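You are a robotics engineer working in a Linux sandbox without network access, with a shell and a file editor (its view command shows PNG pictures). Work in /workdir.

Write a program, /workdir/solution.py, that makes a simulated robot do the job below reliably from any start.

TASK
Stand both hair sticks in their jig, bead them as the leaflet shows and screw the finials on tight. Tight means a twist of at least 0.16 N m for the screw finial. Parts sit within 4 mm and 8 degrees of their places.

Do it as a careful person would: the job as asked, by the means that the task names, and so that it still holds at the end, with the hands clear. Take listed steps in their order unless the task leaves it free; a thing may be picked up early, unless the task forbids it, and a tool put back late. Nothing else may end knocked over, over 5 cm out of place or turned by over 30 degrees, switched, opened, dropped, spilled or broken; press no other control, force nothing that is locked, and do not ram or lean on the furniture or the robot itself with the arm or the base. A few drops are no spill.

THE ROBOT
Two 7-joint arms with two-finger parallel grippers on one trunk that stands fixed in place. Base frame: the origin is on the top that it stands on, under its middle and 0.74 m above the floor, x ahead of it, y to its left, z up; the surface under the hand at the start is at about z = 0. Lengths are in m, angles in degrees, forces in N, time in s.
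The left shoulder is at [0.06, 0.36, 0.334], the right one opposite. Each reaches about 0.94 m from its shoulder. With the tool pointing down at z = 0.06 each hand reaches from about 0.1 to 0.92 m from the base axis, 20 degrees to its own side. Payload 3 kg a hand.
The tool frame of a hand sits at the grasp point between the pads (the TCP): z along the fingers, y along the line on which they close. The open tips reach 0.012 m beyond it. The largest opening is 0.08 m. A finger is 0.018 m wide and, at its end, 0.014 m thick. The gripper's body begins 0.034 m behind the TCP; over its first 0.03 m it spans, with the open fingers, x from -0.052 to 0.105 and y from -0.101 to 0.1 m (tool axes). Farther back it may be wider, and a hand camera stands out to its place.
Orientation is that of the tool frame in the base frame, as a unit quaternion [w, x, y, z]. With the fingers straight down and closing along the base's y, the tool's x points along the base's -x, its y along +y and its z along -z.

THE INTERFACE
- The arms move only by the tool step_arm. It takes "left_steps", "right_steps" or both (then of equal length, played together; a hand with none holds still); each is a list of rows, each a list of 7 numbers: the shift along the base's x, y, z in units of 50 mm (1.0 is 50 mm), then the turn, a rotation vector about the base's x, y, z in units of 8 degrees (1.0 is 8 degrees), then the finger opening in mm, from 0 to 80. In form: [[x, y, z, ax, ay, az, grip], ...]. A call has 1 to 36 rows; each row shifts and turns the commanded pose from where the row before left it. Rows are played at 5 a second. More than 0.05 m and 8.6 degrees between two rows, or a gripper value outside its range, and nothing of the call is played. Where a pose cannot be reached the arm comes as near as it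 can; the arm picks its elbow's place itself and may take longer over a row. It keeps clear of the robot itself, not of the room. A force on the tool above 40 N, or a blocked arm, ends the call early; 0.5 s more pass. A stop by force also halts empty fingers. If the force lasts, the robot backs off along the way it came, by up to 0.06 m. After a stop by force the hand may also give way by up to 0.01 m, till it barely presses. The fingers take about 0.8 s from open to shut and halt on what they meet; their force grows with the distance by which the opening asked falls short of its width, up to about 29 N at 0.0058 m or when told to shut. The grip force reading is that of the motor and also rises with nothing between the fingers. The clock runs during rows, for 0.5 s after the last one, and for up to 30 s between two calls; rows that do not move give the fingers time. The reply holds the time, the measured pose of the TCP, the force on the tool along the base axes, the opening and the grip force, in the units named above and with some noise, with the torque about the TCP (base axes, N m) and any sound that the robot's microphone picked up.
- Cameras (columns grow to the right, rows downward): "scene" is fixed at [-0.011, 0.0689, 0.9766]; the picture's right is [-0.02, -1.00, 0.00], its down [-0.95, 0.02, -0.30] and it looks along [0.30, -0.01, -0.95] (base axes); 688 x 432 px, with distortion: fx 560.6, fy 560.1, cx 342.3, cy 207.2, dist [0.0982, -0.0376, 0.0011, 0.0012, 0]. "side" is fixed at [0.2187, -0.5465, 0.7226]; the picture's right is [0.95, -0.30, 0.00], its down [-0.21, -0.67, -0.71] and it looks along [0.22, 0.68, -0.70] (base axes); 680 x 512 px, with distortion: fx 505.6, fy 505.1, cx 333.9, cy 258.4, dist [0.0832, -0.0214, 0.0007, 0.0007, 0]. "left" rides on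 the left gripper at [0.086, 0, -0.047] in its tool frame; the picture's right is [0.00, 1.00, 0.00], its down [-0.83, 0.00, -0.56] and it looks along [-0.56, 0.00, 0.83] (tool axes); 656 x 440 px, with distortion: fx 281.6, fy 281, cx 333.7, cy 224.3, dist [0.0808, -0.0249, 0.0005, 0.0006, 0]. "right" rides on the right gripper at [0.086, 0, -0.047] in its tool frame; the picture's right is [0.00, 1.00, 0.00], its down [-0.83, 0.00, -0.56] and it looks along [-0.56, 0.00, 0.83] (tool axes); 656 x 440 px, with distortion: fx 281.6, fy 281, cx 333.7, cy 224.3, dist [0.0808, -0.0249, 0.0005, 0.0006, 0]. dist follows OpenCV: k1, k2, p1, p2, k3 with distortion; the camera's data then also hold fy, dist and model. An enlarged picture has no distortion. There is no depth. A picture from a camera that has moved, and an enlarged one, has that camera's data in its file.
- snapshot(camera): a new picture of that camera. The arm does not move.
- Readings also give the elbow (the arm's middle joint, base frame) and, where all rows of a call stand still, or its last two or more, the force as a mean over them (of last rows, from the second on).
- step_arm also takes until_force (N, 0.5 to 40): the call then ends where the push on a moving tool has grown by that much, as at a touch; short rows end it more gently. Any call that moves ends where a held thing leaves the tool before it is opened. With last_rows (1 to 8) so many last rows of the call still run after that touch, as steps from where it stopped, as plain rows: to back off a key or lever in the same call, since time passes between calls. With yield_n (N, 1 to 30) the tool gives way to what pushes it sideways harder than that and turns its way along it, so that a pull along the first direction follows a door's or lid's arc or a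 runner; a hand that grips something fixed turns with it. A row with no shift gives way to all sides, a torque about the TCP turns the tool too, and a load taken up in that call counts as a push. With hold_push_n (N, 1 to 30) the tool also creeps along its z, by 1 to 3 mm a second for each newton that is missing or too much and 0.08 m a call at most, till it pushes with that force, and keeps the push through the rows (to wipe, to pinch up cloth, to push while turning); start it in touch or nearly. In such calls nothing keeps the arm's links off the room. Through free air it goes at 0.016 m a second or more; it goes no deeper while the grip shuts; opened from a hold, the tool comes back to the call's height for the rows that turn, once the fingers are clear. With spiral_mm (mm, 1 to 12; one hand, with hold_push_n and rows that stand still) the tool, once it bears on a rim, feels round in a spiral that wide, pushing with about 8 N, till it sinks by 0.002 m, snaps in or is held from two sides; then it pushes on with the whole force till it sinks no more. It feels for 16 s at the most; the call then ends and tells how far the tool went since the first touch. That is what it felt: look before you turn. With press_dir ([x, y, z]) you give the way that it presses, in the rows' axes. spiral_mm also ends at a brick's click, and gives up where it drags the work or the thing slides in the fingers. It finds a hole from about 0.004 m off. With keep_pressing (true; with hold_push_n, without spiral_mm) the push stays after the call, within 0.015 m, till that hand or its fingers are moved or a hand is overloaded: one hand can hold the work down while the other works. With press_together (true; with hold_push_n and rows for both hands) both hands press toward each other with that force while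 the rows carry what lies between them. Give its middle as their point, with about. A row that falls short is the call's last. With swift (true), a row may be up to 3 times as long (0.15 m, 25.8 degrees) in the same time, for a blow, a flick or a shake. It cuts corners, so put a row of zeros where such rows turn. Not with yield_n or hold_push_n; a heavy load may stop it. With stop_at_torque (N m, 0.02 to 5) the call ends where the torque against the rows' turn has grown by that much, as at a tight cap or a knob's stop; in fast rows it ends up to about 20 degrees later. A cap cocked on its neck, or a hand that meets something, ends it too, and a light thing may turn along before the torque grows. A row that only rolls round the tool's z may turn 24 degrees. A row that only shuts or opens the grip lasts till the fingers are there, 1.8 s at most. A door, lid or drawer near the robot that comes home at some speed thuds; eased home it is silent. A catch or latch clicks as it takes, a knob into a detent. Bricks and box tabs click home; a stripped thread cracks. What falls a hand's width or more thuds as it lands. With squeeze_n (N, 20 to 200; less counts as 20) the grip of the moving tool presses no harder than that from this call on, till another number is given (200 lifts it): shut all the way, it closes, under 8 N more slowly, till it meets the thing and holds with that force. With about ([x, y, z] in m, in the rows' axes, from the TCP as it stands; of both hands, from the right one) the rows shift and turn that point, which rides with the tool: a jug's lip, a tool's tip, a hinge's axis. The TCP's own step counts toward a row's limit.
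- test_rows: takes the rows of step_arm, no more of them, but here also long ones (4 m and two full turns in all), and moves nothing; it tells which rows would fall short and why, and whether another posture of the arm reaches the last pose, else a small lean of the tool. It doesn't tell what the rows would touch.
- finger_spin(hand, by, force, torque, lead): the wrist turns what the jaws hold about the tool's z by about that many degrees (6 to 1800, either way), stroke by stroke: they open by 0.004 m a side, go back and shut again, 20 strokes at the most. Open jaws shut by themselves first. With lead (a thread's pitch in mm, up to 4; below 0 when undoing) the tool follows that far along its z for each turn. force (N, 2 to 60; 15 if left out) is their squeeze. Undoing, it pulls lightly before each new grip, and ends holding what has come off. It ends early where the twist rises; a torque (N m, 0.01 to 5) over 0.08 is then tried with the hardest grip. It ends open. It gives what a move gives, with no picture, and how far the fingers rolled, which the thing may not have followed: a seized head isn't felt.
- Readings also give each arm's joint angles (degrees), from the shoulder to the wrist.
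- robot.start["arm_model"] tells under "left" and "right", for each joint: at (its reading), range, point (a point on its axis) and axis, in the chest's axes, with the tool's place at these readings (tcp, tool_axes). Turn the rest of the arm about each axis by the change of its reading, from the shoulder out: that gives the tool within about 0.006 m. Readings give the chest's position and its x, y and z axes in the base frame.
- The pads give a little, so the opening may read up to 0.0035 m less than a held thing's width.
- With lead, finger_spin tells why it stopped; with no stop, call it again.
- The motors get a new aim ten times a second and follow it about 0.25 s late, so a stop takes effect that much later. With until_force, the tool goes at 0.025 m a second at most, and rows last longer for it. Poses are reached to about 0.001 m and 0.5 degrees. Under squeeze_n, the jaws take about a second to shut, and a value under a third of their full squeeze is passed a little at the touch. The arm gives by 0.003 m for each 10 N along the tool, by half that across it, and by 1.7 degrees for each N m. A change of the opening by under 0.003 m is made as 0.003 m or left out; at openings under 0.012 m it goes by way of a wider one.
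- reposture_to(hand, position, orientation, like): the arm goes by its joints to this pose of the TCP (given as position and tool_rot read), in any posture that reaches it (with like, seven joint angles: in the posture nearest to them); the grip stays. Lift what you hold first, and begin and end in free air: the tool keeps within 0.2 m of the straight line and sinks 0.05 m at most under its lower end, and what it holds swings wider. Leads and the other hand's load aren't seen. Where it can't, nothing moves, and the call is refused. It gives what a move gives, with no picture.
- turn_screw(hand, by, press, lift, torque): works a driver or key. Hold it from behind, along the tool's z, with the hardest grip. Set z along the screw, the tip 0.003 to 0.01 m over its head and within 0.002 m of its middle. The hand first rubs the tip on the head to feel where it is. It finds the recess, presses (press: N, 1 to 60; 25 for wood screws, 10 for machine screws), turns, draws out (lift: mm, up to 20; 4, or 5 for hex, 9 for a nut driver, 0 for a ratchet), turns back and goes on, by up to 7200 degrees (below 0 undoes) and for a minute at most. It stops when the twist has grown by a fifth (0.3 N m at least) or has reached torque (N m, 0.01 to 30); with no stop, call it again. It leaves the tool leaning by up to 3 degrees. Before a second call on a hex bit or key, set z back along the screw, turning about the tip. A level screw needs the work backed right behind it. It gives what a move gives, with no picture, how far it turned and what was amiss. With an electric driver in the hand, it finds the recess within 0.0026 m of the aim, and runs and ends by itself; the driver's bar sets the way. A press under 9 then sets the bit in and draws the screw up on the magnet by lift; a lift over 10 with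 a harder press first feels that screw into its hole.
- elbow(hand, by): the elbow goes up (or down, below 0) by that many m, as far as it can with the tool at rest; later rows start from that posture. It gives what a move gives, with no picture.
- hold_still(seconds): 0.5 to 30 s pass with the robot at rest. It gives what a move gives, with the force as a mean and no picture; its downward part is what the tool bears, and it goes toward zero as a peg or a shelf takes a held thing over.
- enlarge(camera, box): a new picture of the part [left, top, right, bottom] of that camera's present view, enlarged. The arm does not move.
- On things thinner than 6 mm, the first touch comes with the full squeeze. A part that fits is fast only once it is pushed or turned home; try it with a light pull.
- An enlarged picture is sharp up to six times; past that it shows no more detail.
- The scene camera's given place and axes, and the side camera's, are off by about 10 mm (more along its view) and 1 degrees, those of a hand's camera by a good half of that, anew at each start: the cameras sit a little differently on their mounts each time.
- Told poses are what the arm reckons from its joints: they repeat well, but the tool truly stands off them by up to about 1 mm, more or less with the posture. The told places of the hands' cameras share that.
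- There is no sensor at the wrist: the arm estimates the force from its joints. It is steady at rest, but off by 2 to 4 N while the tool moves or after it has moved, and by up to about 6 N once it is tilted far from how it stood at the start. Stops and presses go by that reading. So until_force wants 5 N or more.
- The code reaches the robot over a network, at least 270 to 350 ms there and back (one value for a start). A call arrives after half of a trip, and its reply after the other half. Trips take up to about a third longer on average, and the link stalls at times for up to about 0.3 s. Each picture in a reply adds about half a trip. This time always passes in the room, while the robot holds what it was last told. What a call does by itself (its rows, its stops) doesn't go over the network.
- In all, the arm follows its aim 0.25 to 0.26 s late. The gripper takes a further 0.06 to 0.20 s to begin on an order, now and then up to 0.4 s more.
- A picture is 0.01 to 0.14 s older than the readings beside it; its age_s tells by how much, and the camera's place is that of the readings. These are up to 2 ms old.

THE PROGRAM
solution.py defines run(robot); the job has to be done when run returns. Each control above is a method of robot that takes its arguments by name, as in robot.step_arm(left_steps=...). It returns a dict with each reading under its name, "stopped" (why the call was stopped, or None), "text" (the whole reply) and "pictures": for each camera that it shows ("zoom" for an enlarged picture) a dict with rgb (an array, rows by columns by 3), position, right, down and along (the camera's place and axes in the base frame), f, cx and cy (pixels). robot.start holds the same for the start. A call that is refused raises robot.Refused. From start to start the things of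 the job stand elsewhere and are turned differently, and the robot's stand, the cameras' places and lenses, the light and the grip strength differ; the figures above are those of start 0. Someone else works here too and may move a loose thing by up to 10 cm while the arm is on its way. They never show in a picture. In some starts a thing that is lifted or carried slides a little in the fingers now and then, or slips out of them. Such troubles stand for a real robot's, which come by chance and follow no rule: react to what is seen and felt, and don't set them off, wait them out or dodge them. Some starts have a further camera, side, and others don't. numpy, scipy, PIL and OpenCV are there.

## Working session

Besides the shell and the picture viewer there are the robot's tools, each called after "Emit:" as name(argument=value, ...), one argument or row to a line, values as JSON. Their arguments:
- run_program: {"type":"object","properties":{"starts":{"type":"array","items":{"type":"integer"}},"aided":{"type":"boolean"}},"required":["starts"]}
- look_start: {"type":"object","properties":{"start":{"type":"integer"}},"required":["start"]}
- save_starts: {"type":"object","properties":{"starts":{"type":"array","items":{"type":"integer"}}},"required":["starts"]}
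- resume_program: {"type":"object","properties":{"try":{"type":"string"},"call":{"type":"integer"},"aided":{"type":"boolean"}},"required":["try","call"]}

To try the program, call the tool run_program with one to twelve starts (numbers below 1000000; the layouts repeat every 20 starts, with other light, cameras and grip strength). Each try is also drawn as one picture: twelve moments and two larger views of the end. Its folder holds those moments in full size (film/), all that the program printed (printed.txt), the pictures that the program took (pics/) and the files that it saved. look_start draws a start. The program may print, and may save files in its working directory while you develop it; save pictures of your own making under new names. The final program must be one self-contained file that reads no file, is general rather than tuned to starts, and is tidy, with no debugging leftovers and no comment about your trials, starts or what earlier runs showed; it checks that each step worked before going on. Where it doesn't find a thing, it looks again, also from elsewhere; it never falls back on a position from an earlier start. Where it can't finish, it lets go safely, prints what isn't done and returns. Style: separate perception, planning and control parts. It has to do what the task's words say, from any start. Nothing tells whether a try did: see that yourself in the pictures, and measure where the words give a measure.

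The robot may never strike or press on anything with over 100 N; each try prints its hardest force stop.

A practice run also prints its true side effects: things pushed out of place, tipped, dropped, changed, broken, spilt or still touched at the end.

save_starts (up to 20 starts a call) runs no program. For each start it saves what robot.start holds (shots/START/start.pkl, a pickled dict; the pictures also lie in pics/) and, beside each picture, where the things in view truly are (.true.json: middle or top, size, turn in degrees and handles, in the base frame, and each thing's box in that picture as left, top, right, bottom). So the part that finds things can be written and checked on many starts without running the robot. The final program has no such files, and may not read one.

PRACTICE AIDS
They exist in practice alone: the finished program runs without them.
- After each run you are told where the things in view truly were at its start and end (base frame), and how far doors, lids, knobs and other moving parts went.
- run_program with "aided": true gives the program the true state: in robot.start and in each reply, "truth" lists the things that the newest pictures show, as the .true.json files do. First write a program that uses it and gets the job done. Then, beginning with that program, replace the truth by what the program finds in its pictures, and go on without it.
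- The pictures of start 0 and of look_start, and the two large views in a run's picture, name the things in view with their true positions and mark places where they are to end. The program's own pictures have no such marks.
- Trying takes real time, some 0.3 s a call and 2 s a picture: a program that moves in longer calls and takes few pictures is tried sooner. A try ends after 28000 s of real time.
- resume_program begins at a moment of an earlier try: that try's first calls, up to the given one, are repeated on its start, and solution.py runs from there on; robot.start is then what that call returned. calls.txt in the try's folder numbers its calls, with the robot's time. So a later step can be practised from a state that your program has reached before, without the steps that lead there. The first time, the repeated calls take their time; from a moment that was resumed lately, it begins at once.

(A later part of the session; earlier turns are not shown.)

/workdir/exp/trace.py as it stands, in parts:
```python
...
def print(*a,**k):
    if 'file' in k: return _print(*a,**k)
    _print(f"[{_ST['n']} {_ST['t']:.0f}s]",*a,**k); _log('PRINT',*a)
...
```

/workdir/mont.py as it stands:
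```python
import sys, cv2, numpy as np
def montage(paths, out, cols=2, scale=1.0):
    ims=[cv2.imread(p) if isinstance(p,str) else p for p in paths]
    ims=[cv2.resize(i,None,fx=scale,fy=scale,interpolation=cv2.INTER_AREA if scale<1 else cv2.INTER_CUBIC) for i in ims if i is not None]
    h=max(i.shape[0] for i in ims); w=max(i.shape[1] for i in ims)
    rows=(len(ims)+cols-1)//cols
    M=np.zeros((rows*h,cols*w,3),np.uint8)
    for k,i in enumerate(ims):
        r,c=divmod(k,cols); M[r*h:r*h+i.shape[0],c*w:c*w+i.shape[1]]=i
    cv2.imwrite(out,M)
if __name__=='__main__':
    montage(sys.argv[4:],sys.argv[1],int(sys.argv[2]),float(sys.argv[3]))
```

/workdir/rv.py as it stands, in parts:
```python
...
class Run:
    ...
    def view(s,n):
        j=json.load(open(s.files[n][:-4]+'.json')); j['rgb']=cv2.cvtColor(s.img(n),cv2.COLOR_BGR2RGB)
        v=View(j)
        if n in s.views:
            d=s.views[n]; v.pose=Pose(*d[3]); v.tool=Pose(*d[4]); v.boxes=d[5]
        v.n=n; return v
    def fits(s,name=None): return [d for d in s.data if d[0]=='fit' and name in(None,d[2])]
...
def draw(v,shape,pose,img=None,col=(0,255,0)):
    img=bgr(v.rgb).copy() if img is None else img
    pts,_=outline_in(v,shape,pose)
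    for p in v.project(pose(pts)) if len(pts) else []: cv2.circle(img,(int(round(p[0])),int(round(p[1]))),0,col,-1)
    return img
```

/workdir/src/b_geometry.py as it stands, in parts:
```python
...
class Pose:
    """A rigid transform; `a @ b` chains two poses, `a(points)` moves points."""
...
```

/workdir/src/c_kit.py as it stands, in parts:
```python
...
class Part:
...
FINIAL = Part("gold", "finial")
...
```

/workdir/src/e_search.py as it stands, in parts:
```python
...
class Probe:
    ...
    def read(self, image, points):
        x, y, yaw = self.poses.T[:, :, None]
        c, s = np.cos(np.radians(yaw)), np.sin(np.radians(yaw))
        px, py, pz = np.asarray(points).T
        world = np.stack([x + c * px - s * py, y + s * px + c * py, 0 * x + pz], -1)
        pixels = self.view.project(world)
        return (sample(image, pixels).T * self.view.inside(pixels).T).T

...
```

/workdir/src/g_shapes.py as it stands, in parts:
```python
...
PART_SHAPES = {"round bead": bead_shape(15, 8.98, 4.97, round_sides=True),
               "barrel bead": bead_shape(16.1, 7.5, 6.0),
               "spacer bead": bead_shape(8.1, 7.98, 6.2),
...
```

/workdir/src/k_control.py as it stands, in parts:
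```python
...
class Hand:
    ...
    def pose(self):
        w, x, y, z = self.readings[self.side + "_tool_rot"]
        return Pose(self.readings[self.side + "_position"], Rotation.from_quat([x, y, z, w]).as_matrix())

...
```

```bash
cd /workdir && cat tmp/w.py tmp/w3.py tmp/w4.py; cat ed.py rv.py; cat exp/trace.py
```

```text
from dev import *
import time
JX=pickle.load(open('/workdir/tmp/jigxy.pkl','rb'))
def setup(s):
    st=load_start(s); pl=Planner(st); b=Bench(pl.room); L=true_layout(s)
    b.place('jig',Pose.flat(*JX[s][:2],90,JIG_HEIGHT))
    for n in('leaflet','board','rest'): b.place(n,L[n])
    rd=dict(st)
    for side in SIDES: rd[side+'_joint angles']=Planner.RESTING.copy()
    b.sticks=[]
    for t in truth(s):
        if t['name']=='hair stick':
            f=Pose.flat(*t['centre'][:2],t['yaw']-90,0.0253)
            b.sticks.append(f@Pose((-0.092,0,0),np.array([EY,UP,EX]).T))
    return pl,b,Ways(pl,b,rd),rd
def d(w): return None if w is None else f'{w.side} {w.cost:.2f} p {np.round(w.poses[-1].p,3)} z {np.round(w.poses[0].z,2)}'
exec(open('tmp/w.py').read())
import sys
for s in map(int,sys.argv[1:]):
    t0=time.time(); pl,b,ways,rd=setup(s); b.sticks_=b.sticks; out=f'{s:2d} '
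    for n in SLOTS:
        tk=ways.to_take_for_standing(b.sticks,b.slot(n)); 
        if tk:
            w=ways.to_stand(tk[0].side,tk[0].poses[-1].inverse()@tk[1],b.slot(n)); rd[w.side+'_joint angles']=w.joints
            wa=ways.to_watch(OTHER[w.side],b.slot(n),w); rd[w.side+'_joint angles']=Planner.RESTING
            out+=f'S {tk[0].side[0]}{tk[0].cost:.1f}+{w.cost:.1f}+{wa.cost if wa else 99:.1f} '; b.sticks.remove(tk[1])
        else: out+='S none '
        b.reserve(n); b.tips[n]=Pose(b.slot(n).p+UP*0.129)
    b.sticks=[]
    K={'screw finial':FINIAL,'round bead':PARTS[0],'spacer bead':PARTS[1],'barrel bead':PARTS[2]}
    b.parts=[(K[t['name']],Pose((*t['centre'][:2],0.02))) for t in truth(s) if t['name'] in K]
    out+='| '
    for p,pose in b.parts:
        r=[ways.to_take_part(p,pose,b.tips[n]) for n in SLOTS]
        out+=p.kind[0]+('NONE' if None in r else f'{max(x[0].cost for x in r):.1f}')+' '
    for n in SLOTS: b.reserve(n,0.018)
    for n in SLOTS:
        w=ways.to_tighten(b.tips[n]); out+='| T '+(f'{w.side[0]}{w.cost:.1f} {30*(len(w.poses)-3)} {angle_between(w.poses[0].z,-UP):.0f} ' if w else 'NONE ')
    print(out,f'{time.time()-t0:.0f}s',flush=True)
exec(open('tmp/w.py').read())
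import sys
PK={'rest':Planner.RESTING,'up':np.array([0,-65,0,105,0,100,0.]),'up45':np.array([45,-65,0,105,0,100,0.])}
for s in map(int,sys.argv[1:]):
    pl,b,ways,rd=setup(s); b.sticks=[]
    for n in SLOTS: b.reserve(n); b.tips[n]=Pose(b.slot(n).p+UP*0.129)
    K={'screw finial':FINIAL,'round bead':PARTS[0],'spacer bead':PARTS[1],'barrel bead':PARTS[2]}
    b.parts=[(K[t['name']],Pose((*t['centre'][:2],0.02))) for t in truth(s) if t['name'] in K]
    print(s,'jig',np.round(b.places['jig'].p,2),'leaflet',np.round(b.places['leaflet'].p,2))
    for p,pose in b.parts:
        if np.hypot(pose.p[0]-0.06,abs(pose.p[1])-0.36)>0.19: continue
        det=b.details(pose); side='left' if pose.p[1]<0 else 'right'
        print('  ',p.kind[0],np.round(pose.p[:2],3))
        for name,pk in PK.items():
            o=''
            for lean in (0,-8,-14,-20,12,24):
                g=part_grasps(p,pose,range(0,360,10),lean,det)
                w=cheapest(ways.rate(side,[[t.shifted(UP*0.035),t] for t in g],0,pk))
                o+=f' {lean}:'+('-' if not w else f'{w.cost:.1f}({pl.clearance(side,w.joints,pk)[0]*1000:.0f})')
            print('       ',name,o)
def sub(p,old,new):
    p='/workdir/src/'+p+'.py'; s=open(p).read(); assert s.count(old)>=1,(p,old[:60]); open(p,'w').write(s.replace(old,new))
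def between(p,a,b,new):
    p='/workdir/src/'+p+'.py'; s=open(p).read(); i=s.index(a); j=s.index(b,i) if b else len(s); open(p,'w').write(s[:i]+new+s[j:])
exec(open('/workdir/dev.py').read())
class Run:
    def __init__(s,name):
        s.dir=sorted(glob.glob(f'/workdir/runs/{name}*'))[0]
        calls=[l.split() for l in open(s.dir+'/calls.txt')]
        ns=[int(c[0]) for c in calls if c[3] in('snapshot','enlarge')]
        fs=sorted(f for f in glob.glob(s.dir+'/pics/*.png') if not os.path.basename(f).startswith('000'))
        fs.sort(key=lambda f:int(os.path.basename(f).split('_')[0]))
        s.files=dict(zip(ns,fs)); s.data=pickle.load(open(s.dir+'/data.pkl','rb'))
        s.views={d[1]:d for d in s.data if d[0]=='view'}
    def img(s,n): return cv2.imread(s.files[n])
    def view(s,n):
        j=json.load(open(s.files[n][:-4]+'.json')); j['rgb']=cv2.cvtColor(s.img(n),cv2.COLOR_BGR2RGB)
        v=View(j)
        if n in s.views:
            d=s.views[n]; v.pose=Pose(*d[3]); v.tool=Pose(*d[4]); v.boxes=d[5]
        v.n=n; return v
    def fits(s,name=None): return [d for d in s.data if d[0]=='fit' and name in(None,d[2])]
    def truth(s,n): return [d for d in s.data if d[0]=='truth' and d[1]<=n][-1][2]
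    def show(s,*ns,cols=2,scale=1.0): montage([s.img(n) for n in ns],'/workdir/tmp/m.png',cols,scale)
def draw(v,shape,pose,img=None,col=(0,255,0)):
    img=bgr(v.rgb).copy() if img is None else img
    pts,_=outline_in(v,shape,pose)
    for p in v.project(pose(pts)) if len(pts) else []: cv2.circle(img,(int(round(p[0])),int(round(p[1]))),0,col,-1)
    return img
import pickle as _pk, sys as _sys, time as _time, traceback as _tb
_LOG=open('trace.txt','w'); _DATA=[]; _ST={'t':0.,'n':0}
def _log(*a): print(f"[{_ST['n']:3d} {_ST['t']:6.1f}]",*a,file=_LOG,flush=True)
def _f(p): return '('+' '.join(f'{v*1000:.1f}' for v in p)+')'
class _Rec:
    def __init__(s,r): s._r=r; s.start=r.start; s.Refused=r.Refused
    def __getattr__(s,n):
        f=getattr(s._r,n)
        def g(**kw):
            _ST['n']+=1
            try: out=f(**kw)
            except s.Refused as e: _ST['n']-=1; _log('REFUSED',n,e,kw.get('like'),kw.get('position')); raise
            _ST['t']=out.get('time',_ST['t'])
            if n in('step_arm','reposture_to'):
                side=kw.get('hand') or ('left' if 'left_steps' in kw else 'right')
                extra=[l[:160] for l in out['text'].split('\n') if not l.startswith(('left_','right_','chest','time','left joints','right joints'))]
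                who=[f.name for f in _tb.extract_stack()[:-1] if f.name not in('call','play','glide','reach','rise','go','start','g','w','hop','travel','_att2','attempt')][-2:]
                _log(' .',side[0],n[:4],'/'.join(who),_f(out[side+'_position']),'g%.1f'%(out[side+'_grip_width']*1000),'F',out[side+'_wrist_force'],'Mz',out[side+'_moment'][2],'gf',out[side+'_grasp_force'],*(['j',np.round(out[side+'_joint angles']).astype(int).tolist()] if n[0]=='r' else []),*extra)
            if out.get('truth'): _ST['truth']=out['truth']; _DATA.append(('truth',_ST['n'],out['truth']))
            return out
        return g
_placed=Eye.placed
def _pl(self,picture):
    v=_placed(self,picture); v.n=_ST['n']; _DATA.append(('view',v.n,self.hand.side,(v.pose.p,v.pose.rot),(v.tool.p,v.tool.rot),v.boxes)); return v
Eye.placed=_pl
def _desc(r):
    if isinstance(r,Fit): return f'sup {r.support:.2f} p {_f(r.pose.p)} z {np.round(r.pose.z,3)} yaw {r.pose.yaw:.1f}'
    if isinstance(r,Way): return f'way {r.side} cost {r.cost:.2f} n {len(r.poses)} p {_f(r.poses[0].p)} z {np.round(r.poses[0].z,2)} j {np.round(r.joints)}'
    if isinstance(r,Pose): return _f(r.p)+f' yaw {r.yaw:.1f}'
    if isinstance(r,(tuple,list)): return '; '.join(_desc(x) for x in r[:5])
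    if isinstance(r,View): return f'#{getattr(r,"n","?")}'
    if isinstance(r,float): return f'{r:.3f}'
    return str(r)
def _watch(owner,name,show=True):
    f=getattr(owner,name) if isinstance(owner,type) else owner[name]
    def w(*a,**k):
        t=_time.process_time(); r=f(*a,**k)
        views=[v.n for x in a for v in (x if isinstance(x,list) else [x]) if isinstance(v,View) and hasattr(v,'n')]
        tags=[str(x) for x in a if isinstance(x,(str,Part))]
        poses=[(x.p,x.rot) for x in a if isinstance(x,Pose)]
        if isinstance(r,Fit): _DATA.append(('fit',_ST['n'],name,views,tags,poses,(r.pose.p,r.pose.rot),r.support))
        if show and _sys._getframe(1).f_code.co_name not in('identify','<listcomp>','find_held_part','find_part','find_slot','find_rod_tip','find_hanging_stick','find_part_again','find_seated_part','find_standing_stick','find_stick_again','to_tighten','to_take_part','to_take_for_standing'): _log(name,*tags,views or '',_desc(r),f'{_time.process_time()-t:.1f}s')
        return r
    setattr(owner,name,w) if isinstance(owner,type) else owner.__setitem__(name,w)
for _n in [n for n in list(globals()) if n.startswith('find') or n=='search']: _watch(globals(),_n)
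for _n in [n for n in vars(Ways) if n.startswith('to_') and n!='to_take']: _watch(Ways,_n)
_watch(Eye,'settle_mount'); _watch(Screwing,'let_go')
_rb=Scout.read_board
def _rb2(self): _rb(self); _log('board',[str(p) for p,_ in self.bench.parts])
Scout.read_board=_rb2
_print=print
def print(*a,**k):
    if 'file' in k: return _print(*a,**k)
    _print(f"[{_ST['n']} {_ST['t']:.0f}s]",*a,**k); _log('PRINT',*a)
_att=Job.attempt
def _att2(self,step): _log('=====',step.title); return _att(self,step)
Job.attempt=_att2
_run=run
def run(robot):
    t=_time.time()
    try: _run(_Rec(robot))
    finally: _pk.dump(_DATA,open('data.pkl','wb')); _print(f'real {_time.time()-t:.0f}s cpu {_time.process_time():.0f}s')
```

```bash
cd /workdir && cat src/e_search.py src/gb_find.py
```

```text
# ======================================================================================
# Perception: searching a picture for the larger things
# ======================================================================================

def area_points(length, width, z, step=14 * MM):
    xs = np.linspace(-length / 2, length / 2, int(length / step) + 1)
    ys = np.linspace(-width / 2, width / 2, int(width / step) + 1)
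    return np.array([(x, y, z) for x in xs for y in ys])


def border_points(length, width, z, step=14 * MM):
    points = area_points(length, width, z, step)
    return points[(abs(points[:, 0]) > length / 2 - 1e-6) | (abs(points[:, 1]) > width / 2 - 1e-6)]


class Probe:
    """Reads a view's colour cues at the points of a thing, for many flat poses at once."""

    def __init__(self, view, poses):
        self.view = view
        self.poses = poses

    def read(self, image, points):
        x, y, yaw = self.poses.T[:, :, None]
        c, s = np.cos(np.radians(yaw)), np.sin(np.radians(yaw))
        px, py, pz = np.asarray(points).T
        world = np.stack([x + c * px - s * py, y + s * px + c * py, 0 * x + pz], -1)
        pixels = self.view.project(world)
        return (sample(image, pixels).T * self.view.inside(pixels).T).T

    def warm(self, points):
        return self.read(self.view.warm, points)

    def darker(self, points, *neighbours):
        """0 to 1 for each point: how much darker it is than all its neighbours."""
        around = np.min([self.read(self.view.light, beside) for beside in neighbours], 0)
        here = self.read(self.view.light, points)
        return np.clip((around - here) / 0.4, 0, 1) * (here > 0)

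    def streak(self, points, beside):
        """0 to 1 for each point: how unlike it is to what lies on its two sides, which are alike."""
        here, left, right = (self.read(self.view.logs, points + side * beside) for side in (0, -1, 1))
        unlike = np.minimum(np.linalg.norm(here - left, axis=-1), np.linalg.norm(here - right, axis=-1))
        tints = (left - right)[..., 0] - (left - right)[..., 2]
        return np.clip(unlike / 0.45, 0, 1) * np.clip(1.5 - abs(tints) / 0.25, 0, 1) * (here[..., 0] > 0)

    def plate(self, length, width, height):
        """-1 to 1: wood inside the outline of a block and none round it."""
        inner = np.concatenate([area_points(length - 8 * MM, width - 8 * MM, height),
                                border_points(length - 8 * MM, width - 8 * MM, height)])
        outer = border_points(length + 12 * MM, width + 12 * MM, 0.0)
        round_it = np.minimum(self.warm(outer), self.warm(outer + UP * height))
        return self.warm(inner).mean(-1) - round_it.mean(-1)


def jig_score(probe):
    slots = np.array([(side * SLOT_PITCH / 2, 0, JIG_HEIGHT) for side in (-1, 1)])
    dark = probe.darker(slots, *(slots + 11 * MM * way for way in (EX, -EX, EY, -EY)))
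    return 0.7 * probe.plate(JIG_LENGTH, JIG_WIDTH, JIG_HEIGHT) + 0.3 * dark.mean(-1)


def board_score(probe):
    beads = np.sort(probe.read(probe.view.unlike_wood, PEGS + 7 * MM * UP), -1)[:, -3:]
    return 0.85 * probe.plate(BOARD_WIDTH, BOARD_LENGTH, BOARD_HEIGHT) + 0.15 * beads.mean(-1)


def rest_score(probe):
    blades = np.array([(x, y, 26) for x in range(-66, 30, 12) for y in (-25, 25)]) * MM
    dark = probe.darker(blades, blades + 12 * MM * EY, blades - 12 * MM * EY)
    return 0.7 * probe.plate(REST_LENGTH, REST_WIDTH, REST_HEIGHT) + 0.3 * dark.mean(-1)


def stick_score(probe):
    """The pose is that of the stick's middle, with x toward the rod."""
    def line(first, last):
        return np.array([(x, 0, 15) for x in range(first, last + 1, 8)]) * MM

    blade, rod, beside = line(-84, 12), line(28, 84), 9 * MM * EY
    gold = probe.streak(rod, beside / 2) * probe.warm(rod)
    beyond = probe.streak(np.r_[line(-110, -102), line(102, 110)], beside)
    return 0.5 * probe.streak(blade, beside).mean(-1) + 0.3 * gold.mean(-1) + 0.2 * (1 - beyond.mean(-1))


def on_leaflet(marks):
    """Points of the leaflet's frame from places on its sheet (mm right of the middle, mm up)."""
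    across, up = np.array(marks, float).T * MM
    lean = np.radians(LEAFLET_LEAN)
    return np.stack([across, up * np.sin(lean), 6 * MM + up * np.cos(lean)], -1)


def leaflet_score(probe):
    drawings = on_leaflet([(140, 65), (157, 65), (175, 65), (-133, 128), (-56, 125), (24, 125), (-83, 34)])
    blank = on_leaflet([(157, 35), (157, 95), (80, 15), (80, 120), (-55, 70), (-110, 70), (0, 70)])
    foot = [(x, 0) for x in range(-190, 191, 38)]
    edge = probe.darker(on_leaflet(np.add(foot, (0, -9))), on_leaflet(np.add(foot, (0, 12))))
    return 0.7 * (probe.warm(drawings).mean(-1) - probe.warm(blank).mean(-1)) + 0.3 * edge.mean(-1)


@dataclass
class Search:
    """How to search for a thing: `anchor` is a point of it that shows in the view's `cue`."""
    score: object
    anchor: np.ndarray
    yaws: range
    least: float
    cue: str = "warm"
    step: float = 10 * MM


SEARCHES = {"jig": Search(jig_score, UP * JIG_HEIGHT, range(0, 180, 12), 0.8),
            "board": Search(board_score, UP * BOARD_HEIGHT, range(0, 180, 12), 0.8),
            "rest": Search(rest_score, UP * REST_HEIGHT, range(0, 180, 12), 0.8),
            "stick": Search(stick_score, np.array([0, 0, 15 * MM]), range(0, 180, 4), 0.74, "thin", 3 * MM),
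            "leaflet": Search(leaflet_score, on_leaflet([(157, 65)])[0], range(-126, -53, 2), 0.72)}


def search(view, name, near=None, radius=0.15):
    """Where a view shows the named thing: (score, pose) pairs, the best first."""
    how = SEARCHES[name]
    score = how.score
    spots = area_points(0.9, 2.0, how.anchor[2], how.step) + (0.3, 0.1, 0)
    pixels = view.project(spots)
    spots = spots[view.inside(pixels) & (sample(getattr(view, how.cue), pixels) > 0.5)]
    poses = np.concatenate([np.c_[(spots - turn(UP, yaw) @ how.anchor)[:, :2], np.full(len(spots), yaw)]
                            for yaw in how.yaws])
    if near is not None:
        poses = poses[np.linalg.norm(poses[:, :2] - near[:2], axis=1) < radius]
    if not len(poses):
        return []
    scores = np.concatenate([score(Probe(view, part)) for part in np.array_split(poses, len(poses) // 4000 + 1)])
    steps = np.array(list(itertools.product(range(-2, 3), repeat=3)), float)
    found = []
    for _ in range(5):
        seed = poses[np.argmax(scores)]
        scores[np.linalg.norm(poses[:, :2] - seed[:2], axis=1) < 0.03] = -1
        best = np.array([seed, seed + (0, 0, 180)])
        for size in (4.0, 2.0, 1.0):
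            tried = (best[:, None] + steps * (size * MM, size * MM, size)).reshape(-1, 3)
            values = score(Probe(view, tried))
            best = tried[np.argsort(-values)[:4]]
        pose = Pose.flat(*best[0])
        if values.max() > how.least and all(pose.gap(other)[0] > 0.02 for _, other in found):
            found.append((float(values.max()), pose))
    return sorted(found, key=lambda pair: -pair[0])


# ======================================================================================
# Perception: finding the kit's things in close pictures
# ======================================================================================

FIXED = 0.01


def find(views, shape, guess, spans, blur, spread, pivot=ORIGIN, **options):
    """Scans the surroundings of a guess for a shape, then fits it."""
    sightings = [(view, shape) for view in views]
    return fit_outline(sightings, scan(sightings, guess, grid(*spans), blur, pivot), spread, pivot, **options)


def find_jig(views, guess):
    rough = scan([(views[0], JIG_SHAPE)], guess, grid((0, 27, 1.5), (1, 27, 1.5), (5, 4, 1)), 0.8)
    return fit_outline([(view, JIG_SHAPE) for view in views], rough, (5, 5, 3, FIXED, FIXED, 3))


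def stick_ends(stick):
    return stick(np.array([ORIGIN, UP * STICK_LENGTH]))


def laid_stick(flat):
    """The stick's pose from the flat pose that the search gives for it."""
    return flat @ Pose((-STICK_LENGTH / 2, 0, 15 * MM), np.array([EY, UP, EX]).T)


def stick_candidates(view, near):
    """Flat poses at which a view seems to show a lying stick, one for each line."""
    flats = []
    for _, flat in search(view, "stick", near, 0.22):
        if not any(np.all(abs(other.inverse()(flat.p)[:2]) < (0.1, 0.008)) for other in flats):
            flats.append(flat)
    return flats


def find_lying_stick(views, flat):
    """A stick that lies about level, on its blade's face or on its edge, in two views."""
    sightings = [(view, STICK_SHAPE) for view in views]
    moves = grid((0, 8, 2), (1, 20, 4), (2, 12, 3), (3, 8, 4), (4, 2, 1))
    fits = []
    for guess in (laid_stick(flat), laid_stick(flat @ Pose.flat(0, 0, 180))):
        rough = scan(sightings, guess, moves, 1.3, STICK_MIDDLE)
        for roll in (0, 90):
            rolled = rough @ Pose.flat(0, 0, roll)
            fits.append(fit_outline(sightings, rolled, (4, 4, 4, 4, 4, FIXED), STICK_MIDDLE, reaches=(8, 6, 4, 3, 2)))
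    return max(fits, key=lambda fit: fit.support)


def find_hanging_stick(wide, close, guess, pivot):
    """A stick in the other hand's fingers, which hold it at the pivot."""
    spans = (3, 14, 0.7), (4, 14, 0.7), (2, 10, 2.5)
    rough = find(wide, BLADE_SHAPE, guess, spans, 1.5, (4, 4, 4, 2, 2, FIXED), pivot).pose
    return fit_outline([(view, BLADE_SHAPE) for view in wide + close], rough, (2, 2, 2, 1, 1, FIXED), reaches=(6, 4, 3, 2))


def find_slot(wide, close, jig, slot):
    """The mouth of one slot, by the whole jig and then by its own rim."""
    whole = find(wide, JIG_SHAPE, jig, ((0, 3, 1), (1, 3, 1), (2, 2, 1)), 0.6, (2, 2, 2, FIXED, FIXED, 0.5))
    sightings = [(view, SLOT_SHAPE) for view in close]
    rim = fit_outline(sightings, whole.pose @ slot, (0.3, 0.3, 0.1, FIXED, FIXED, FIXED), reaches=(4, 3, 2))
    return Fit(rim.pose, whole.support)


def find_rod_tip(views, guess, bare):
    """The tip of a standing stick, of whose rod the given length is bare."""
    shape = rod_shape(min(bare - 1.5 * MM, 25 * MM))
    spans = (0, 5, 0.4), (1, 5, 0.4), (2, 2, 0.5)
    fit = find(views, shape, guess, spans, 0.25, (2, 2, 1, 1, 1, FIXED), reaches=(6, 4, 3, 2))
    return Fit(Pose(fit.pose.p), fit.support)


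def colour_miss(views, part, pose):
    """How far the colour within a part's outline is from that part's own."""
    middle, seen = pose(part.middle), []
    for view in views:
        rim = pose(outline_in(view, PART_SHAPES[part.kind], pose)[0])
        rim = rim[np.linalg.norm(view.project(rim) - view.project(middle), axis=1) > 0.35 * part.width * view.scale(middle)]
        if len(rim):
            seen += [sample(view.chroma, view.project(middle + share * (rim - middle))) for share in (0.6, 0.8)]
    return float(part.unlike(np.median(np.concatenate(seen), 0))) if seen else np.inf


def find_part(views, part, guess, shifts, tilts=(0, 0), blur=0.3):
    """A part near its guessed pose; `shifts` (mm) and `tilts` (degrees) tell how near, by its axes.

    The support is zero where the colour is another.
    """
    spans = [(axis, half, 1.4 * blur) for axis, half in enumerate(shifts) if half > 1]
    spans += [(3 + axis, half, 4) for axis, half in enumerate(tilts) if half > 4]
    spread = [*np.clip(shifts, 0.1, 2), *np.clip(tilts, FIXED, 5), FIXED]
    fit = find(views, PART_SHAPES[part.kind], guess, spans, blur, spread, part.middle)
    if part is FINIAL:
        fit = find(views, PART_SHAPES[part.kind], fit.pose, [(5, 15, 2)], blur / 2, spread[:5] + [3], part.middle)
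    return fit if colour_miss(views, part, fit.pose) < 0.85 else Fit(fit.pose, 0.0)


def identify(views, foot):
    """The part that stands upright about here and its fit, or None."""
    likely = [part for part in PARTS if colour_miss(views, part, foot) < 1.5]
    fits = [(part, find_part(views, part, foot, (3.5, 3.5, 0.3), blur=0.4)) for part in likely]
    fits = [(part, fit) for part, fit in fits if fit.support > 0.66]
    return max(fits, key=lambda pair: pair[1].support - 0.2 * colour_miss(views, pair[0], pair[1].pose), default=None)


def find_held_part(view, part, expected):
    """A part between the fingers, in the tool's frame. It is taken as not turned unless it plainly is."""
    view = view.from_tool()
    bore = unit(expected.z * (1, 0, 1))
    guess = Pose(expected(part.middle) * (1, 0, 1), np.array([np.cross(EY, bore), EY, bore]).T) @ Pose(-part.middle)
    steady = find_part([view], part, guess, (2.5, 1.0, 2.5))
    loose = find_part([view], part, guess, (7, 1.0, 7), (3, 32), blur=0.5)
    turned_far = angle_between(loose.pose.z, steady.pose.z) > 3 and loose.support > steady.support + 0.04
    return loose if turned_far or loose.support > steady.support + 0.15 else steady


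def stray_candidates(view, part, spots):
    """Those of the spots at which a view shows a small thing of a part's colour, the likeliest first."""
    spots = spots[view.inside(view.project(spots), 6)]
    ahead = unit(spots - view.pose.p)
    right = unit(np.cross(ahead, view.pose.y))
    angles = np.radians(range(0, 360, 30))[:, None, None]
    spokes = np.cos(angles) * right + np.sin(angles) * np.cross(ahead, right)
    inner, outer = (sample(view.logs, view.project(spots + radius * MM * spokes)) for radius in (5.5, 12))
    own = np.clip(1.3 - 0.6 * part.unlike(inner[..., ::2] - inner[..., 1:2]), 0, 1)
    step = np.linalg.norm(inner - outer, axis=-1)
    if part.colour == "white":
        step = step * (inner[..., 2] > outer[..., 2])
    scores = (own * step / (step + 0.25)).mean(0)
    found = []
    while len(found) < 30 and len(spots) and scores.max() > 0.33:
        found.append(spots[np.argmax(scores)])
        scores[np.linalg.norm(spots - found[-1], axis=1) < 0.014] = 0
    return [spot for spot in found if not view.hides(spot[None])[0]]


def find_stray_part(views, part, middle):
    """A part that lies anyhow, with its middle near a point."""
    shape, size = PART_SHAPES[part.kind], MM * views[0].scale(middle)

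    def settled(views, guess, shift, tilt, *reaches):
        spread = shift, shift, shift, tilt, tilt, tilt if part is FINIAL else FIXED
        pixels = np.maximum(np.array(reaches) * size, 2)
        return fit_outline([(view, shape) for view in views], guess, spread, part.middle, pixels)

    def judged(guess):
        pose = settled(views, guess, 2, 8, 1, 0.7, 0.5).pose
        support = np.mean([settled([view], pose, 0.2, 1, 0.7, 0.4, 0.2).support for view in views])
        return Fit(pose, float(support) * (min(colour_miss([view], part, pose) for view in views) < 0.9))

    def worth(fit):
        return (fit.support - 0.4) * sum(len(outline_in(view, shape, fit.pose)[0]) for view in views) ** 0.5

    tilts = (90, 132) if part is FINIAL else (79, 101) if part.kind == "round bead" else (90,)
    lies = [(0, 0), (0, 15), (180, 0), (180, 15), *itertools.product(tilts, range(0, 360 if part is FINIAL else 180, 15))]
    guesses = [Pose(middle, turn(UP, yaw) @ turn(EY, tilt) @ turn(UP, 15)) @ Pose(-part.middle) for tilt, yaw in lies]
    moves = grid((0, 5, 1), (1, 5, 1), (2, 5, 1))
    guesses = [scan([(view, shape) for view in views], guess, moves, 0.6, part.middle) for guess in guesses]
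    fits = sorted((settled(views, guess, 2, 8, 1.5, 0.8) for guess in guesses[4:]), key=worth)
    return max((judged(pose) for pose in guesses[:4] + [fit.pose for fit in fits[-5:]]), key=worth)


def grounded(pose, shape, height, eye):
    """A shape's pose moved along the line of sight till it rests at a height, if it nearly does."""
    gap = pose(np.concatenate(shape.pieces))[:, 2].min() - height
    sight = unit(pose.p - eye)
    return pose.shifted(-gap * sight / sight[2]) if abs(gap) < 4 * MM else pose


def find_standing_stick(views, guess):
    return find(views, STOOD_SHAPE, guess, ((0, 4, 1), (1, 4, 1), (2, 8, 1)), 0.7, (2, 2, 2, 1, 1, 5), UP * COLLAR_TOP)


def find_stick_again(view, guess):
    spans = (0, 3, 0.7), (1, 3, 0.7), (2, 3, 1)
    return find([view], STICK_SHAPE, guess, spans, 0.6, (1, 1, 1, 0.3, 0.3, FIXED), STICK_MIDDLE)


def find_part_again(view, part, guess):
    """A part that has at most been shifted a little on what it rests on."""
    fit = find_part([view], part, guess, (4, 4, 0.3) if abs(guess.z[2]) > 0.97 else (3, 3, 3))
    middle = guess(part.middle)
    return Fit(guess.shifted(view.at_height(view.project(fit.pose(part.middle)), middle[2]) - middle), fit.support)


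def find_seated_part(views, part, seat):
    """A part on a standing stick; a finial may still be some turns above its seat."""
    if part is FINIAL:
        return find_part(views, part, seat.shifted(2.5 * MM * UP), (3, 3, 3.5))
    return find_part(views, part, seat, (3, 3, 0.5))
```

```bash
cd /workdir && cat dev.py | head -70; grep -h "search" runs/020_start*/trace.txt | cut -c1-170 | head -60
```

```text
import glob, os, pickle, cv2, numpy as np
_ns=globals()
for f in sorted(glob.glob('/workdir/src/*.py')):
    exec(compile(open(f).read(),f,'exec'),_ns)
from mont import montage
def bgr(rgb): return cv2.cvtColor(np.ascontiguousarray(rgb),cv2.COLOR_RGB2BGR)
def load_start(s): return pickle.load(open(f'/workdir/shots/{s}/start.pkl','rb'))
np.set_printoptions(precision=4,suppress=True,linewidth=160)
import json
def truth(s):
    T={}
    for f in glob.glob(f'/workdir/shots/{s}/pics/*.true.json'):
        for t in json.load(open(f))['things']: T[(t['name'],tuple(t['centre']))]=t
    return list(T.values())
def true_layout(s):
    T=truth(s); out={}
    st=[t for t in T if t['name']=='hair stick']
    yaw=st[0]['yaw']-90; c=np.mean([t['centre'] for t in st],0)
    out['rest']=Pose.flat(c[0],c[1],yaw)@Pose((-0.0165,0,0))
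    f=[t for t in T if t['name']=='screw finial']; b=[t for t in T if t['name']=='barrel bead']
    yaw=b[0]['yaw']; P=[t['centre'] for t in T if t['name']=='round bead']
    c=np.mean(P,0)+turn(UP,yaw)@np.array([0.0125,0,0]); out['board']=Pose.flat(c[0],c[1],yaw)
    l=[t for t in T if t['name']=='leaflet'][0]; out['leaflet']=Pose.flat(l['centre'][0],l['centre'][1],l['yaw'])@Pose((0,-.0965,0))
    return out
[ 22   21.7] search leaflet [21] 0.925; (438.6 127.4 0.0) yaw -85.0 0.0s
[ 22   21.7] search leaflet [22] 0.853; (442.3 125.7 0.0) yaw -84.0 0.0s
[ 22   21.7] search jig [21]  0.1s
[ 22   21.7] search jig [22]  0.1s
[ 22   21.7] search board [21]  0.1s
[ 22   21.7] search board [22]  0.1s
[ 22   21.7] search rest [21]  0.1s
[ 22   21.7] search rest [22]  0.1s
[ 24   21.7] search jig  1.000; (227.0 27.0 0.0) yaw 89.0 0.1s
[ 24   21.7] search jig  0.999; (226.0 45.0 0.0) yaw 92.0 0.1s
[ 24   21.7] search board  0.974; (131.0 -189.0 0.0) yaw 66.0 0.3s
[ 24   21.7] search board  0.980; (126.0 -173.0 0.0) yaw -113.0 0.3s
[ 24   21.7] search rest  0.998; (262.0 286.0 0.0) yaw -90.0 0.2s
[ 24   21.7] search rest   0.1s
[ 33   39.4] search rest [33] 0.956; (268.0 290.0 0.0) yaw -90.0 0.1s
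[ 33   39.4] search stick [33] 0.923; (243.0 276.2 0.0) yaw -89.0; 0.816; (296.0 277.2 0.0) yaw 91.0 0.4s
[108  169.2] search board [108] 0.927; (143.0 -182.0 0.0) yaw -115.0 0.2s
[173  278.9] search board [173] 0.947; (146.0 -185.0 0.0) yaw 67.0 0.2s
[196  320.9] search board [196] 0.947; (147.0 -185.0 0.0) yaw 67.0 0.3s
[218  361.6] search board [218] 0.948; (147.0 -185.0 0.0) yaw -113.0 0.2s
[238  399.5] search board [238] 0.948; (147.0 -184.0 0.0) yaw -113.0 0.2s
[253  431.8] search board [253] 0.948; (146.0 -184.0 0.0) yaw -113.0 0.2s
[273  469.9] search board [273] 0.949; (146.0 -184.0 0.0) yaw -113.0 0.2s
[ 22   21.4] search leaflet [21] 0.970; (518.5 -53.0 0.0) yaw -89.0 0.1s
[ 22   21.4] search leaflet [22] 0.974; (520.0 -53.2 0.0) yaw -89.0 0.1s
[ 22   21.4] search jig [21] 0.958; (284.0 -18.0 0.0) yaw 91.0 0.1s
[ 22   21.4] search jig [22] 1.000; (285.0 -21.0 0.0) yaw -89.0 0.1s
[ 22   21.4] search board [21]  0.2s
[ 22   21.4] search board [22] 0.972; (365.0 -230.0 0.0) yaw 85.0 0.2s
[ 22   21.4] search rest [21] 0.898; (347.0 240.0 0.0) yaw -67.0 0.1s
[ 22   21.4] search rest [22]  0.2s
[ 31   36.6] search rest [31] 0.969; (352.0 241.0 0.0) yaw -66.0 0.1s
[ 31   36.6] search stick [31] 0.902; (384.0 240.1 0.0) yaw -68.0; 0.873; (340.0 210.1 0.0) yaw -68.0; 0.770; (331.0 230.1 0.0) yaw -68.0 0.4s
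[105  162.6] search board [105] 0.939; (371.0 -228.0 0.0) yaw -95.0 0.2s
[241  378.5] search board [241] 0.978; (367.0 -228.0 0.0) yaw 84.0 0.2s
[584 1030.1] search board [584] 0.953; (364.0 -228.0 0.0) yaw 85.0 0.3s
[ 23   23.1] search leaflet [22] 0.994; (464.6 -93.2 0.0) yaw -78.0 0.0s
[ 23   23.1] search leaflet [23] 0.999; (461.7 -92.0 0.0) yaw -79.0 0.1s
[ 23   23.1] search jig [22] 0.977; (283.0 31.0 0.0) yaw -90.0 0.1s
[ 23   23.1] search jig [23] 1.000; (283.0 28.0 0.0) yaw 88.0 0.1s
[ 23   23.1] search board [22]  0.2s
[ 23   23.1] search board [23]  0.2s
[ 23   23.1] search rest [22]  0.1s
[ 23   23.1] search rest [23]  0.1s
[ 25   23.1] search board  0.965; (206.0 -149.0 0.0) yaw -51.0 0.3s
[ 25   23.1] search board  0.951; (224.0 -176.0 0.0) yaw -52.0 0.3s
[ 25   23.1] search rest  0.975; (253.0 297.0 0.0) yaw -110.0 0.2s
[ 25   23.1] search rest  0.936; (276.0 269.0 0.0) yaw -109.0 0.2s
[ 34   40.8] search rest [34] 0.956; (258.0 292.0 0.0) yaw -112.0 0.1s
[ 34   40.8] search stick [34] 0.899; (276.0 264.2 0.0) yaw -110.0; 0.875; (228.0 283.2 0.0) yaw -110.0 0.5s
[106  167.8] search board [106] 0.942; (208.0 -164.0 0.0) yaw 128.0 0.2s
[ 23   24.4] search leaflet [22] 0.944; (479.9 457.3 0.0) yaw -103.0 0.0s
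[ 23   24.4] search leaflet [23]  0.0s
[ 23   24.4] search jig [22] 1.000; (285.0 480.0 0.0) yaw 91.0 0.1s
[ 23   24.4] search jig [23]  0.1s
[ 23   24.4] search board [22]  0.2s
[ 23   24.4] search board [23]  0.2s
[ 23   24.4] search rest [22]  0.1s
[ 23   24.4] search rest [23]  0.1s
[ 25   24.4] search board  0.977; (308.0 246.0 0.0) yaw -76.0 0.2s
```

```bash
cd /workdir && grep -n "find_seated_part\|PRINT\|=====" runs/020_start42/trace.txt | cut -c1-190 | tail -50
```

```text
1:[  0    0.0] ===== look at the bench
28:[ 28   31.9] ===== stand the right stick
68:[ 67   98.0] ===== stand the left stick
101:[ 99  152.7] ===== thread a red round bead on the right stick
130:[127  199.3] find_seated_part red round bead [127] sup 0.92 p (285.9 -60.5 125.2) z [ 0. -0.  1.] yaw -0.0 0.1s
131:[127  199.3] ===== thread a gold spacer bead on the left stick
153:[148  230.8] find_seated_part gold spacer bead [148] sup 0.81 p (287.1 17.7 126.0) z [ 0. -0.  1.] yaw 0.0 0.1s
154:[148  230.8] ===== thread a yellow barrel bead on the right stick
176:[169  263.2] find_seated_part yellow barrel bead [169] sup 0.87 p (285.9 -59.0 141.7) z [0. 0. 1.] yaw -0.0 0.1s
177:[169  263.2] ===== thread a teal round bead on the left stick
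199:[190  295.4] find_seated_part teal round bead [190] sup 0.81 p (287.9 16.8 133.4) z [ 0. -0.  1.] yaw -0.0 0.1s
200:[190  295.4] ===== thread a white barrel bead on the right stick
221:[210  328.4] find_seated_part white barrel bead [210] sup 0.90 p (286.1 -60.1 157.6) z [-0. -0.  1.] yaw 0.0 0.1s
222:[210  328.4] ===== thread a white barrel bead on the left stick
243:[230  358.8] find_seated_part white barrel bead [230] sup 0.54 p (288.4 17.1 149.4) z [ 0. -0.  1.] yaw -0.0 0.1s
244:[230  358.8] PRINT Trouble at 'thread a white barrel bead on the left stick': the white barrel bead does not sit on the stick
252:[238  373.6] find_seated_part white barrel bead [236, 238] sup 0.77 p (288.4 15.8 148.2) z [ 0. -0.  1.] yaw 0.0 0.1s
253:[238  373.6] ===== thread a purple round bead on the right stick
280:[264  414.6] find_seated_part purple round bead [264] sup 0.84 p (285.5 -60.6 172.9) z [0. 0. 1.] yaw -0.0 0.1s
281:[264  414.6] ===== thread a red round bead on the left stick
302:[284  446.4] find_seated_part red round bead [284] sup 0.81 p (288.7 16.0 164.6) z [-0. -0.  1.] yaw -0.0 0.1s
303:[284  446.4] ===== thread a gold spacer bead on the left stick
324:[304  476.7] find_seated_part gold spacer bead [304] sup 0.79 p (289.4 15.7 179.4) z [ 0. -0.  1.] yaw 0.0 0.1s
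325:[304  476.7] ===== start a finial on the right stick
347:[325  512.5] find_seated_part gold finial [325] sup 0.96 p (285.2 -60.7 191.5) z [-0.  0.  1.] yaw 2.6 0.2s
348:[325  512.5] ===== screw the right finial tight
355:[332  526.5] find_seated_part gold finial [330, 332] sup 0.96 p (285.0 -60.1 191.5) z [0. 0. 1.] yaw 3.1 0.3s
531:[490  858.3] PRINT Trouble at 'screw the right finial tight': the left hand did not get there: it fell short
541:[500  877.0] find_seated_part gold finial [498, 500] sup 0.97 p (284.9 -60.0 188.2) z [0. 0. 1.] yaw -15.4 0.3s
630:[581 1025.1] find_seated_part gold finial [579, 581] sup 0.95 p (285.1 -60.1 187.7) z [ 0. -0.  1.] yaw -7.6 0.4s
631:[581 1025.1] ===== start a finial on the left stick
657:[606 1067.5] find_seated_part gold finial [606] sup 0.94 p (285.3 17.3 191.8) z [-0. -0.  1.] yaw -2.0 0.2s
658:[606 1067.5] ===== screw the left finial tight
665:[613 1081.7] find_seated_part gold finial [611, 613] sup 0.83 p (284.6 17.8 192.0) z [ 0. -0.  1.] yaw -3.5 0.4s
829:[760 1390.0] PRINT Trouble at 'screw the left finial tight': the left hand did not get there: it fell short
841:[772 1412.8] find_seated_part gold finial [770, 772] sup 0.30 p (283.6 18.8 185.5) z [-0. -0.  1.] yaw 13.2 0.3s
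842:[772 1412.8] PRINT Trouble at 'screw the left finial tight': cannot make out the finial on its stick
851:[781 1433.0] find_seated_part gold finial [779, 781] sup 0.97 p (285.1 20.1 187.8) z [-0.  0.  1.] yaw -3.3 0.4s
1019:[932 1744.9] PRINT Trouble at 'screw the left finial tight': the right hand did not get there: it fell short
1029:[942 1762.4] find_seated_part gold finial [940, 942] sup 0.76 p (284.9 19.5 187.7) z [-0.  0.  1.] yaw 2.2 0.3s
1194:[1090 2070.0] PRINT Trouble at 'screw the left finial tight': the right hand did not get there: it fell short
1204:[1100 2086.5] find_seated_part gold finial [1098, 1100] sup 0.91 p (284.7 19.4 187.9) z [ 0. -0.  1.] yaw -8.6 0.4s
1390:[1267 2422.7] PRINT Trouble at 'screw the left finial tight': the left hand did not get there: it fell short
1400:[1277 2440.0] find_seated_part gold finial [1275, 1277] sup 0.34 p (285.7 20.0 186.9) z [-0.  0.  1.] yaw 4.7 0.4s
1401:[1277 2440.0] PRINT Trouble at 'screw the left finial tight': cannot make out the finial on its stick
1410:[1286 2457.8] find_seated_part gold finial [1284, 1286] sup 0.94 p (284.5 20.2 187.8) z [-0.  0.  1.] yaw 11.9 0.4s
1577:[1436 2765.0] PRINT Trouble at 'screw the left finial tight': the right hand did not get there: it fell short
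1582:[1440 2772.5] PRINT Not done: screw the left finial tight
```

```bash
cd /workdir && python3 - <<'E'
exec(open('rv.py').read())
r=Run('020_start42')
ims=[]
for d in r.fits('find_seated_part'):
    if d[1] in (230,772,1277):
        part=FINIAL if 'finial' in d[4][0] else Part('white','barrel bead')
        for n in d[3]:
            v=r.view(n); im=draw(v,PART_SHAPES[part.kind],Pose(*d[6])); ims.append(cv2.resize(im,(440,440*im.shape[0]//im.shape[1])))
            print(d[1],n,np.round(v.pose.p,3),np.round(v.pose.z,2),im.shape)
montage(ims,'tmp/m.png',3,1.0)
E
```

```text
230 230 [0.338 0.089 0.291] [-0.28 -0.49 -0.83] (444, 656, 3)
772 770 [0.349 0.08  0.275] [-0.48 -0.27 -0.83] (444, 656, 3)
772 772 [0.374 0.035 0.274] [-0.48 -0.27 -0.84] (444, 656, 3)
1277 1275 [ 0.201 -0.004  0.285] [ 0.56  0.   -0.83] (444, 656, 3)
1277 1277 [0.201 0.046 0.284] [ 0.56  0.   -0.83] (444, 656, 3)
```

View /workdir/tmp/m.png

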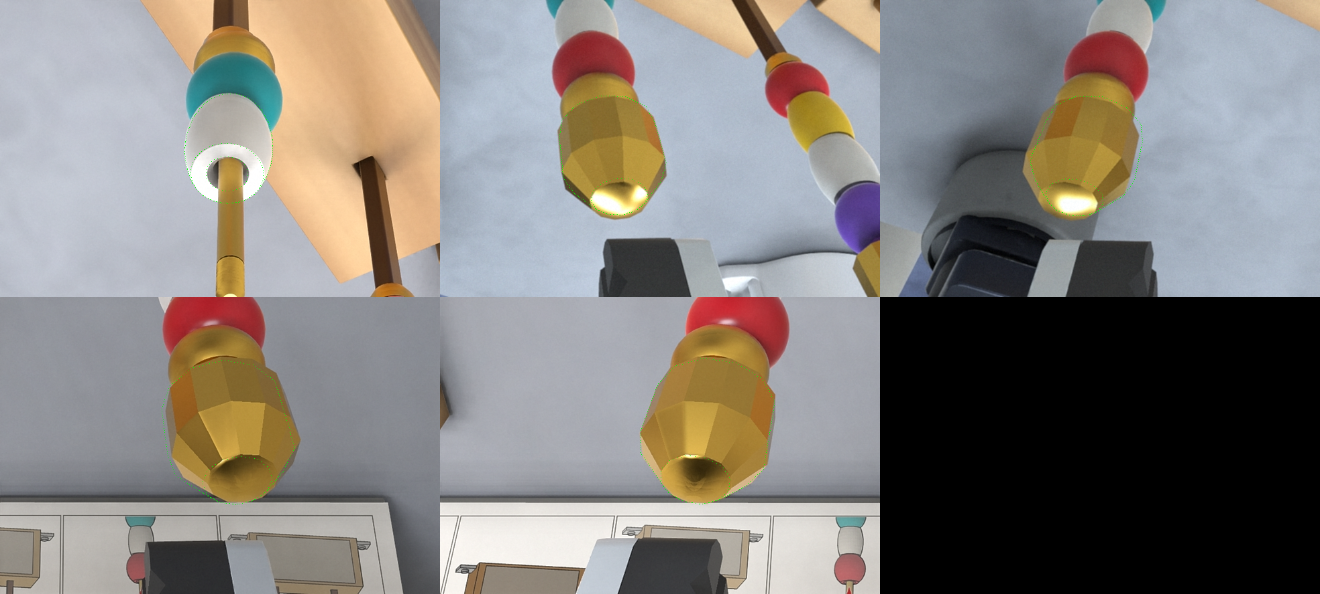

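```bash
cd /workdir && cat src/f_fit.py; grep -n -i -B1 -A6 "finial" src/g_shapes.py
```

```text
# ======================================================================================
# Perception: fitting the outline of a known shape to the edges in pictures
# ======================================================================================

@dataclass
class Fit:
    """A shape's pose, and the share of its outline that lies on edges."""
    pose: Pose
    support: float


def outline_in(view, shape, pose):
    """The points and tangents (shape frame) of the part of a shape's outline that a view shows."""
    points, tangents = shape.outline(pose.inverse()(view.pose.p))
    placed = pose(points)
    shown = view.inside(view.project(placed), 4) & ~view.hides(placed)
    return points[shown], tangents[shown]


def pixels_and_normals(view, points, tangents):
    pixels = view.project(points)
    along = view.project(points + 1e-4 * tangents) - pixels
    return pixels, unit(along[..., ::-1] * (1, -1) + 1e-9)


def nearest_edges(view, pixels, normals, reach):
    """For each pixel: how far along its normal a clear edge lies, and whether there is one."""
    step = 0.5
    offsets = np.arange(-reach - 1, reach + 1 + step / 2, step)
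    lines = pixels[:, None] + offsets[:, None] * normals[:, None]
    along = (normals[:, ::-1] * (1, -1))[:, None]
    colours = np.mean([sample(view.smooth, lines + shift * along) for shift in (-1.5, 0, 1.5)], 0)
    slope = np.linalg.norm(colours[:, 2:] - colours[:, :-2], axis=-1) / (2 * step)
    before, here, after = slope[:, :-2], slope[:, 1:-1], slope[:, 2:]
    offsets = offsets[2:-2]
    peaks = here * ((here > before) & (here >= after))
    pick = np.arange(len(pixels)), np.argmax(peaks * np.exp(-0.5 * (offsets / reach) ** 2), 1)
    bend = np.minimum(before[pick] - 2 * here[pick] + after[pick], -1e-6)
    return offsets[pick[1]] + step * np.clip(0.5 * (before[pick] - after[pick]) / bend, -1, 1), peaks[pick] > 3.0


def nudged(pose, twist, pivot):
    """A pose moved along and turned about its own axes, which pass through the pivot."""
    move = Pose.small(twist)
    return pose @ move.shifted(pivot - move.rot @ pivot)


def fit_outline(sightings, guess, spread, pivot=ORIGIN, reaches=(8, 5, 3, 2)):
    """Moves a shape till its outline lies on the edges of all views.

    `sightings` pairs each view with the shape as it shows there. `spread` tells how far the pose
    may be from the guess: mm along and degrees about the shape's own axes.
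    """
    stiffness = np.diag(1 / np.maximum(spread, 1e-3) ** 2)
    twist = np.zeros(6)
    support = 0.0
    for reach in reaches:
        pose = nudged(guess, twist, pivot)
        matches, count = [], 0
        for view, shape in sightings:
            points, tangents = outline_in(view, shape, pose)
            if len(points):
                pixels, normals = pixels_and_normals(view, pose(points), tangents @ pose.rot.T)
                offsets, clear = nearest_edges(view, pixels, normals, reach)
                matches.append((view, points[clear], (pixels + offsets[:, None] * normals)[clear], normals[clear]))
                count += len(points)
        if sum(len(match[1]) for match in matches) < 8:
            return Fit(guess, 0.0)

        def misses(tried):
            moved = nudged(guess, tried, pivot)
            return np.concatenate([((view.project(moved(points)) - edges) * normals).sum(1)
                                   for view, points, edges, normals in matches])

        for _ in range(3):
            now = misses(twist)
            jacobian = np.stack([(misses(twist + 1e-3 * axis) - now) / 1e-3 for axis in np.eye(6)], 1)
            weighted = jacobian.T / (1 + (now / max(0.5, reach / 4)) ** 2)
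            twist = twist - np.linalg.solve(weighted @ jacobian + stiffness, weighted @ now + stiffness @ twist)
        support = np.sum(abs(misses(twist)) < 1.2) / count
    return Fit(nudged(guess, twist, pivot), float(support))


def grid(*spans):
    """All twists (mm, degrees) on a grid; each span is (axis, half range, step)."""
    axes = [np.linspace(-half, half, 2 * int(np.ceil(half / step)) + 1) for _, half, step in spans]
    twists = np.zeros((int(np.prod([len(axis) for axis in axes])), 6))
    twists[:, [span[0] for span in spans]] = np.stack(np.meshgrid(*axes), -1).reshape(len(twists), -1)
    return twists


def scan(sightings, guess, twists, blur, pivot=ORIGIN):
    """The pose, among small moves of the guess, whose outline meets the most edges."""
    rots = guess.rot @ Rotation.from_rotvec(np.radians(twists[:, 3:])).as_matrix()
    places = guess(twists[:, :3] * MM + pivot) - rots @ pivot
    scores = np.zeros(len(twists))
    for view, shape in sightings:
        points, tangents = outline_in(view, shape, guess)
        if not len(points):
            continue
        every = len(points) // 160 + 1
        points, tangents = points[::every], tangents[::every]
        slopes = view.slopes(blur * MM * view.scale(guess(points.mean(0))))
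        for part in np.array_split(np.arange(len(twists)), len(twists) // 3000 + 1):
            moved = points @ rots[part].transpose(0, 2, 1) + places[part, None]
            pixels, normals = pixels_and_normals(view, moved, tangents @ rots[part].transpose(0, 2, 1))
            xx, xy, yy = np.moveaxis(sample(slopes, pixels), -1, 0)
            across = xx * normals[..., 0] ** 2 + 2 * xy * normals[..., 0] * normals[..., 1] + yy * normals[..., 1] ** 2
            clear = np.sqrt(np.maximum(across, 0)) - np.sqrt(np.maximum(xx + yy - across, 0))
            scores[part] += (np.maximum(clear, 0) / (abs(clear) + 20) * view.inside(pixels)).sum(1)
    return nudged(guess, twists[np.argmax(scores)], pivot)
124-               "spacer bead": bead_shape(8.1, 7.98, 6.2),
125:               "finial": Solid(turned([(0, 5.5), (3, 9.5), (13, 9.5), (19, 5.0)], 12), step=0.5,
126-                               top=ring(19, 5.0, 12), foot=ring(0, 5.5, 12) + ring(0, 2.25, 24))}
```

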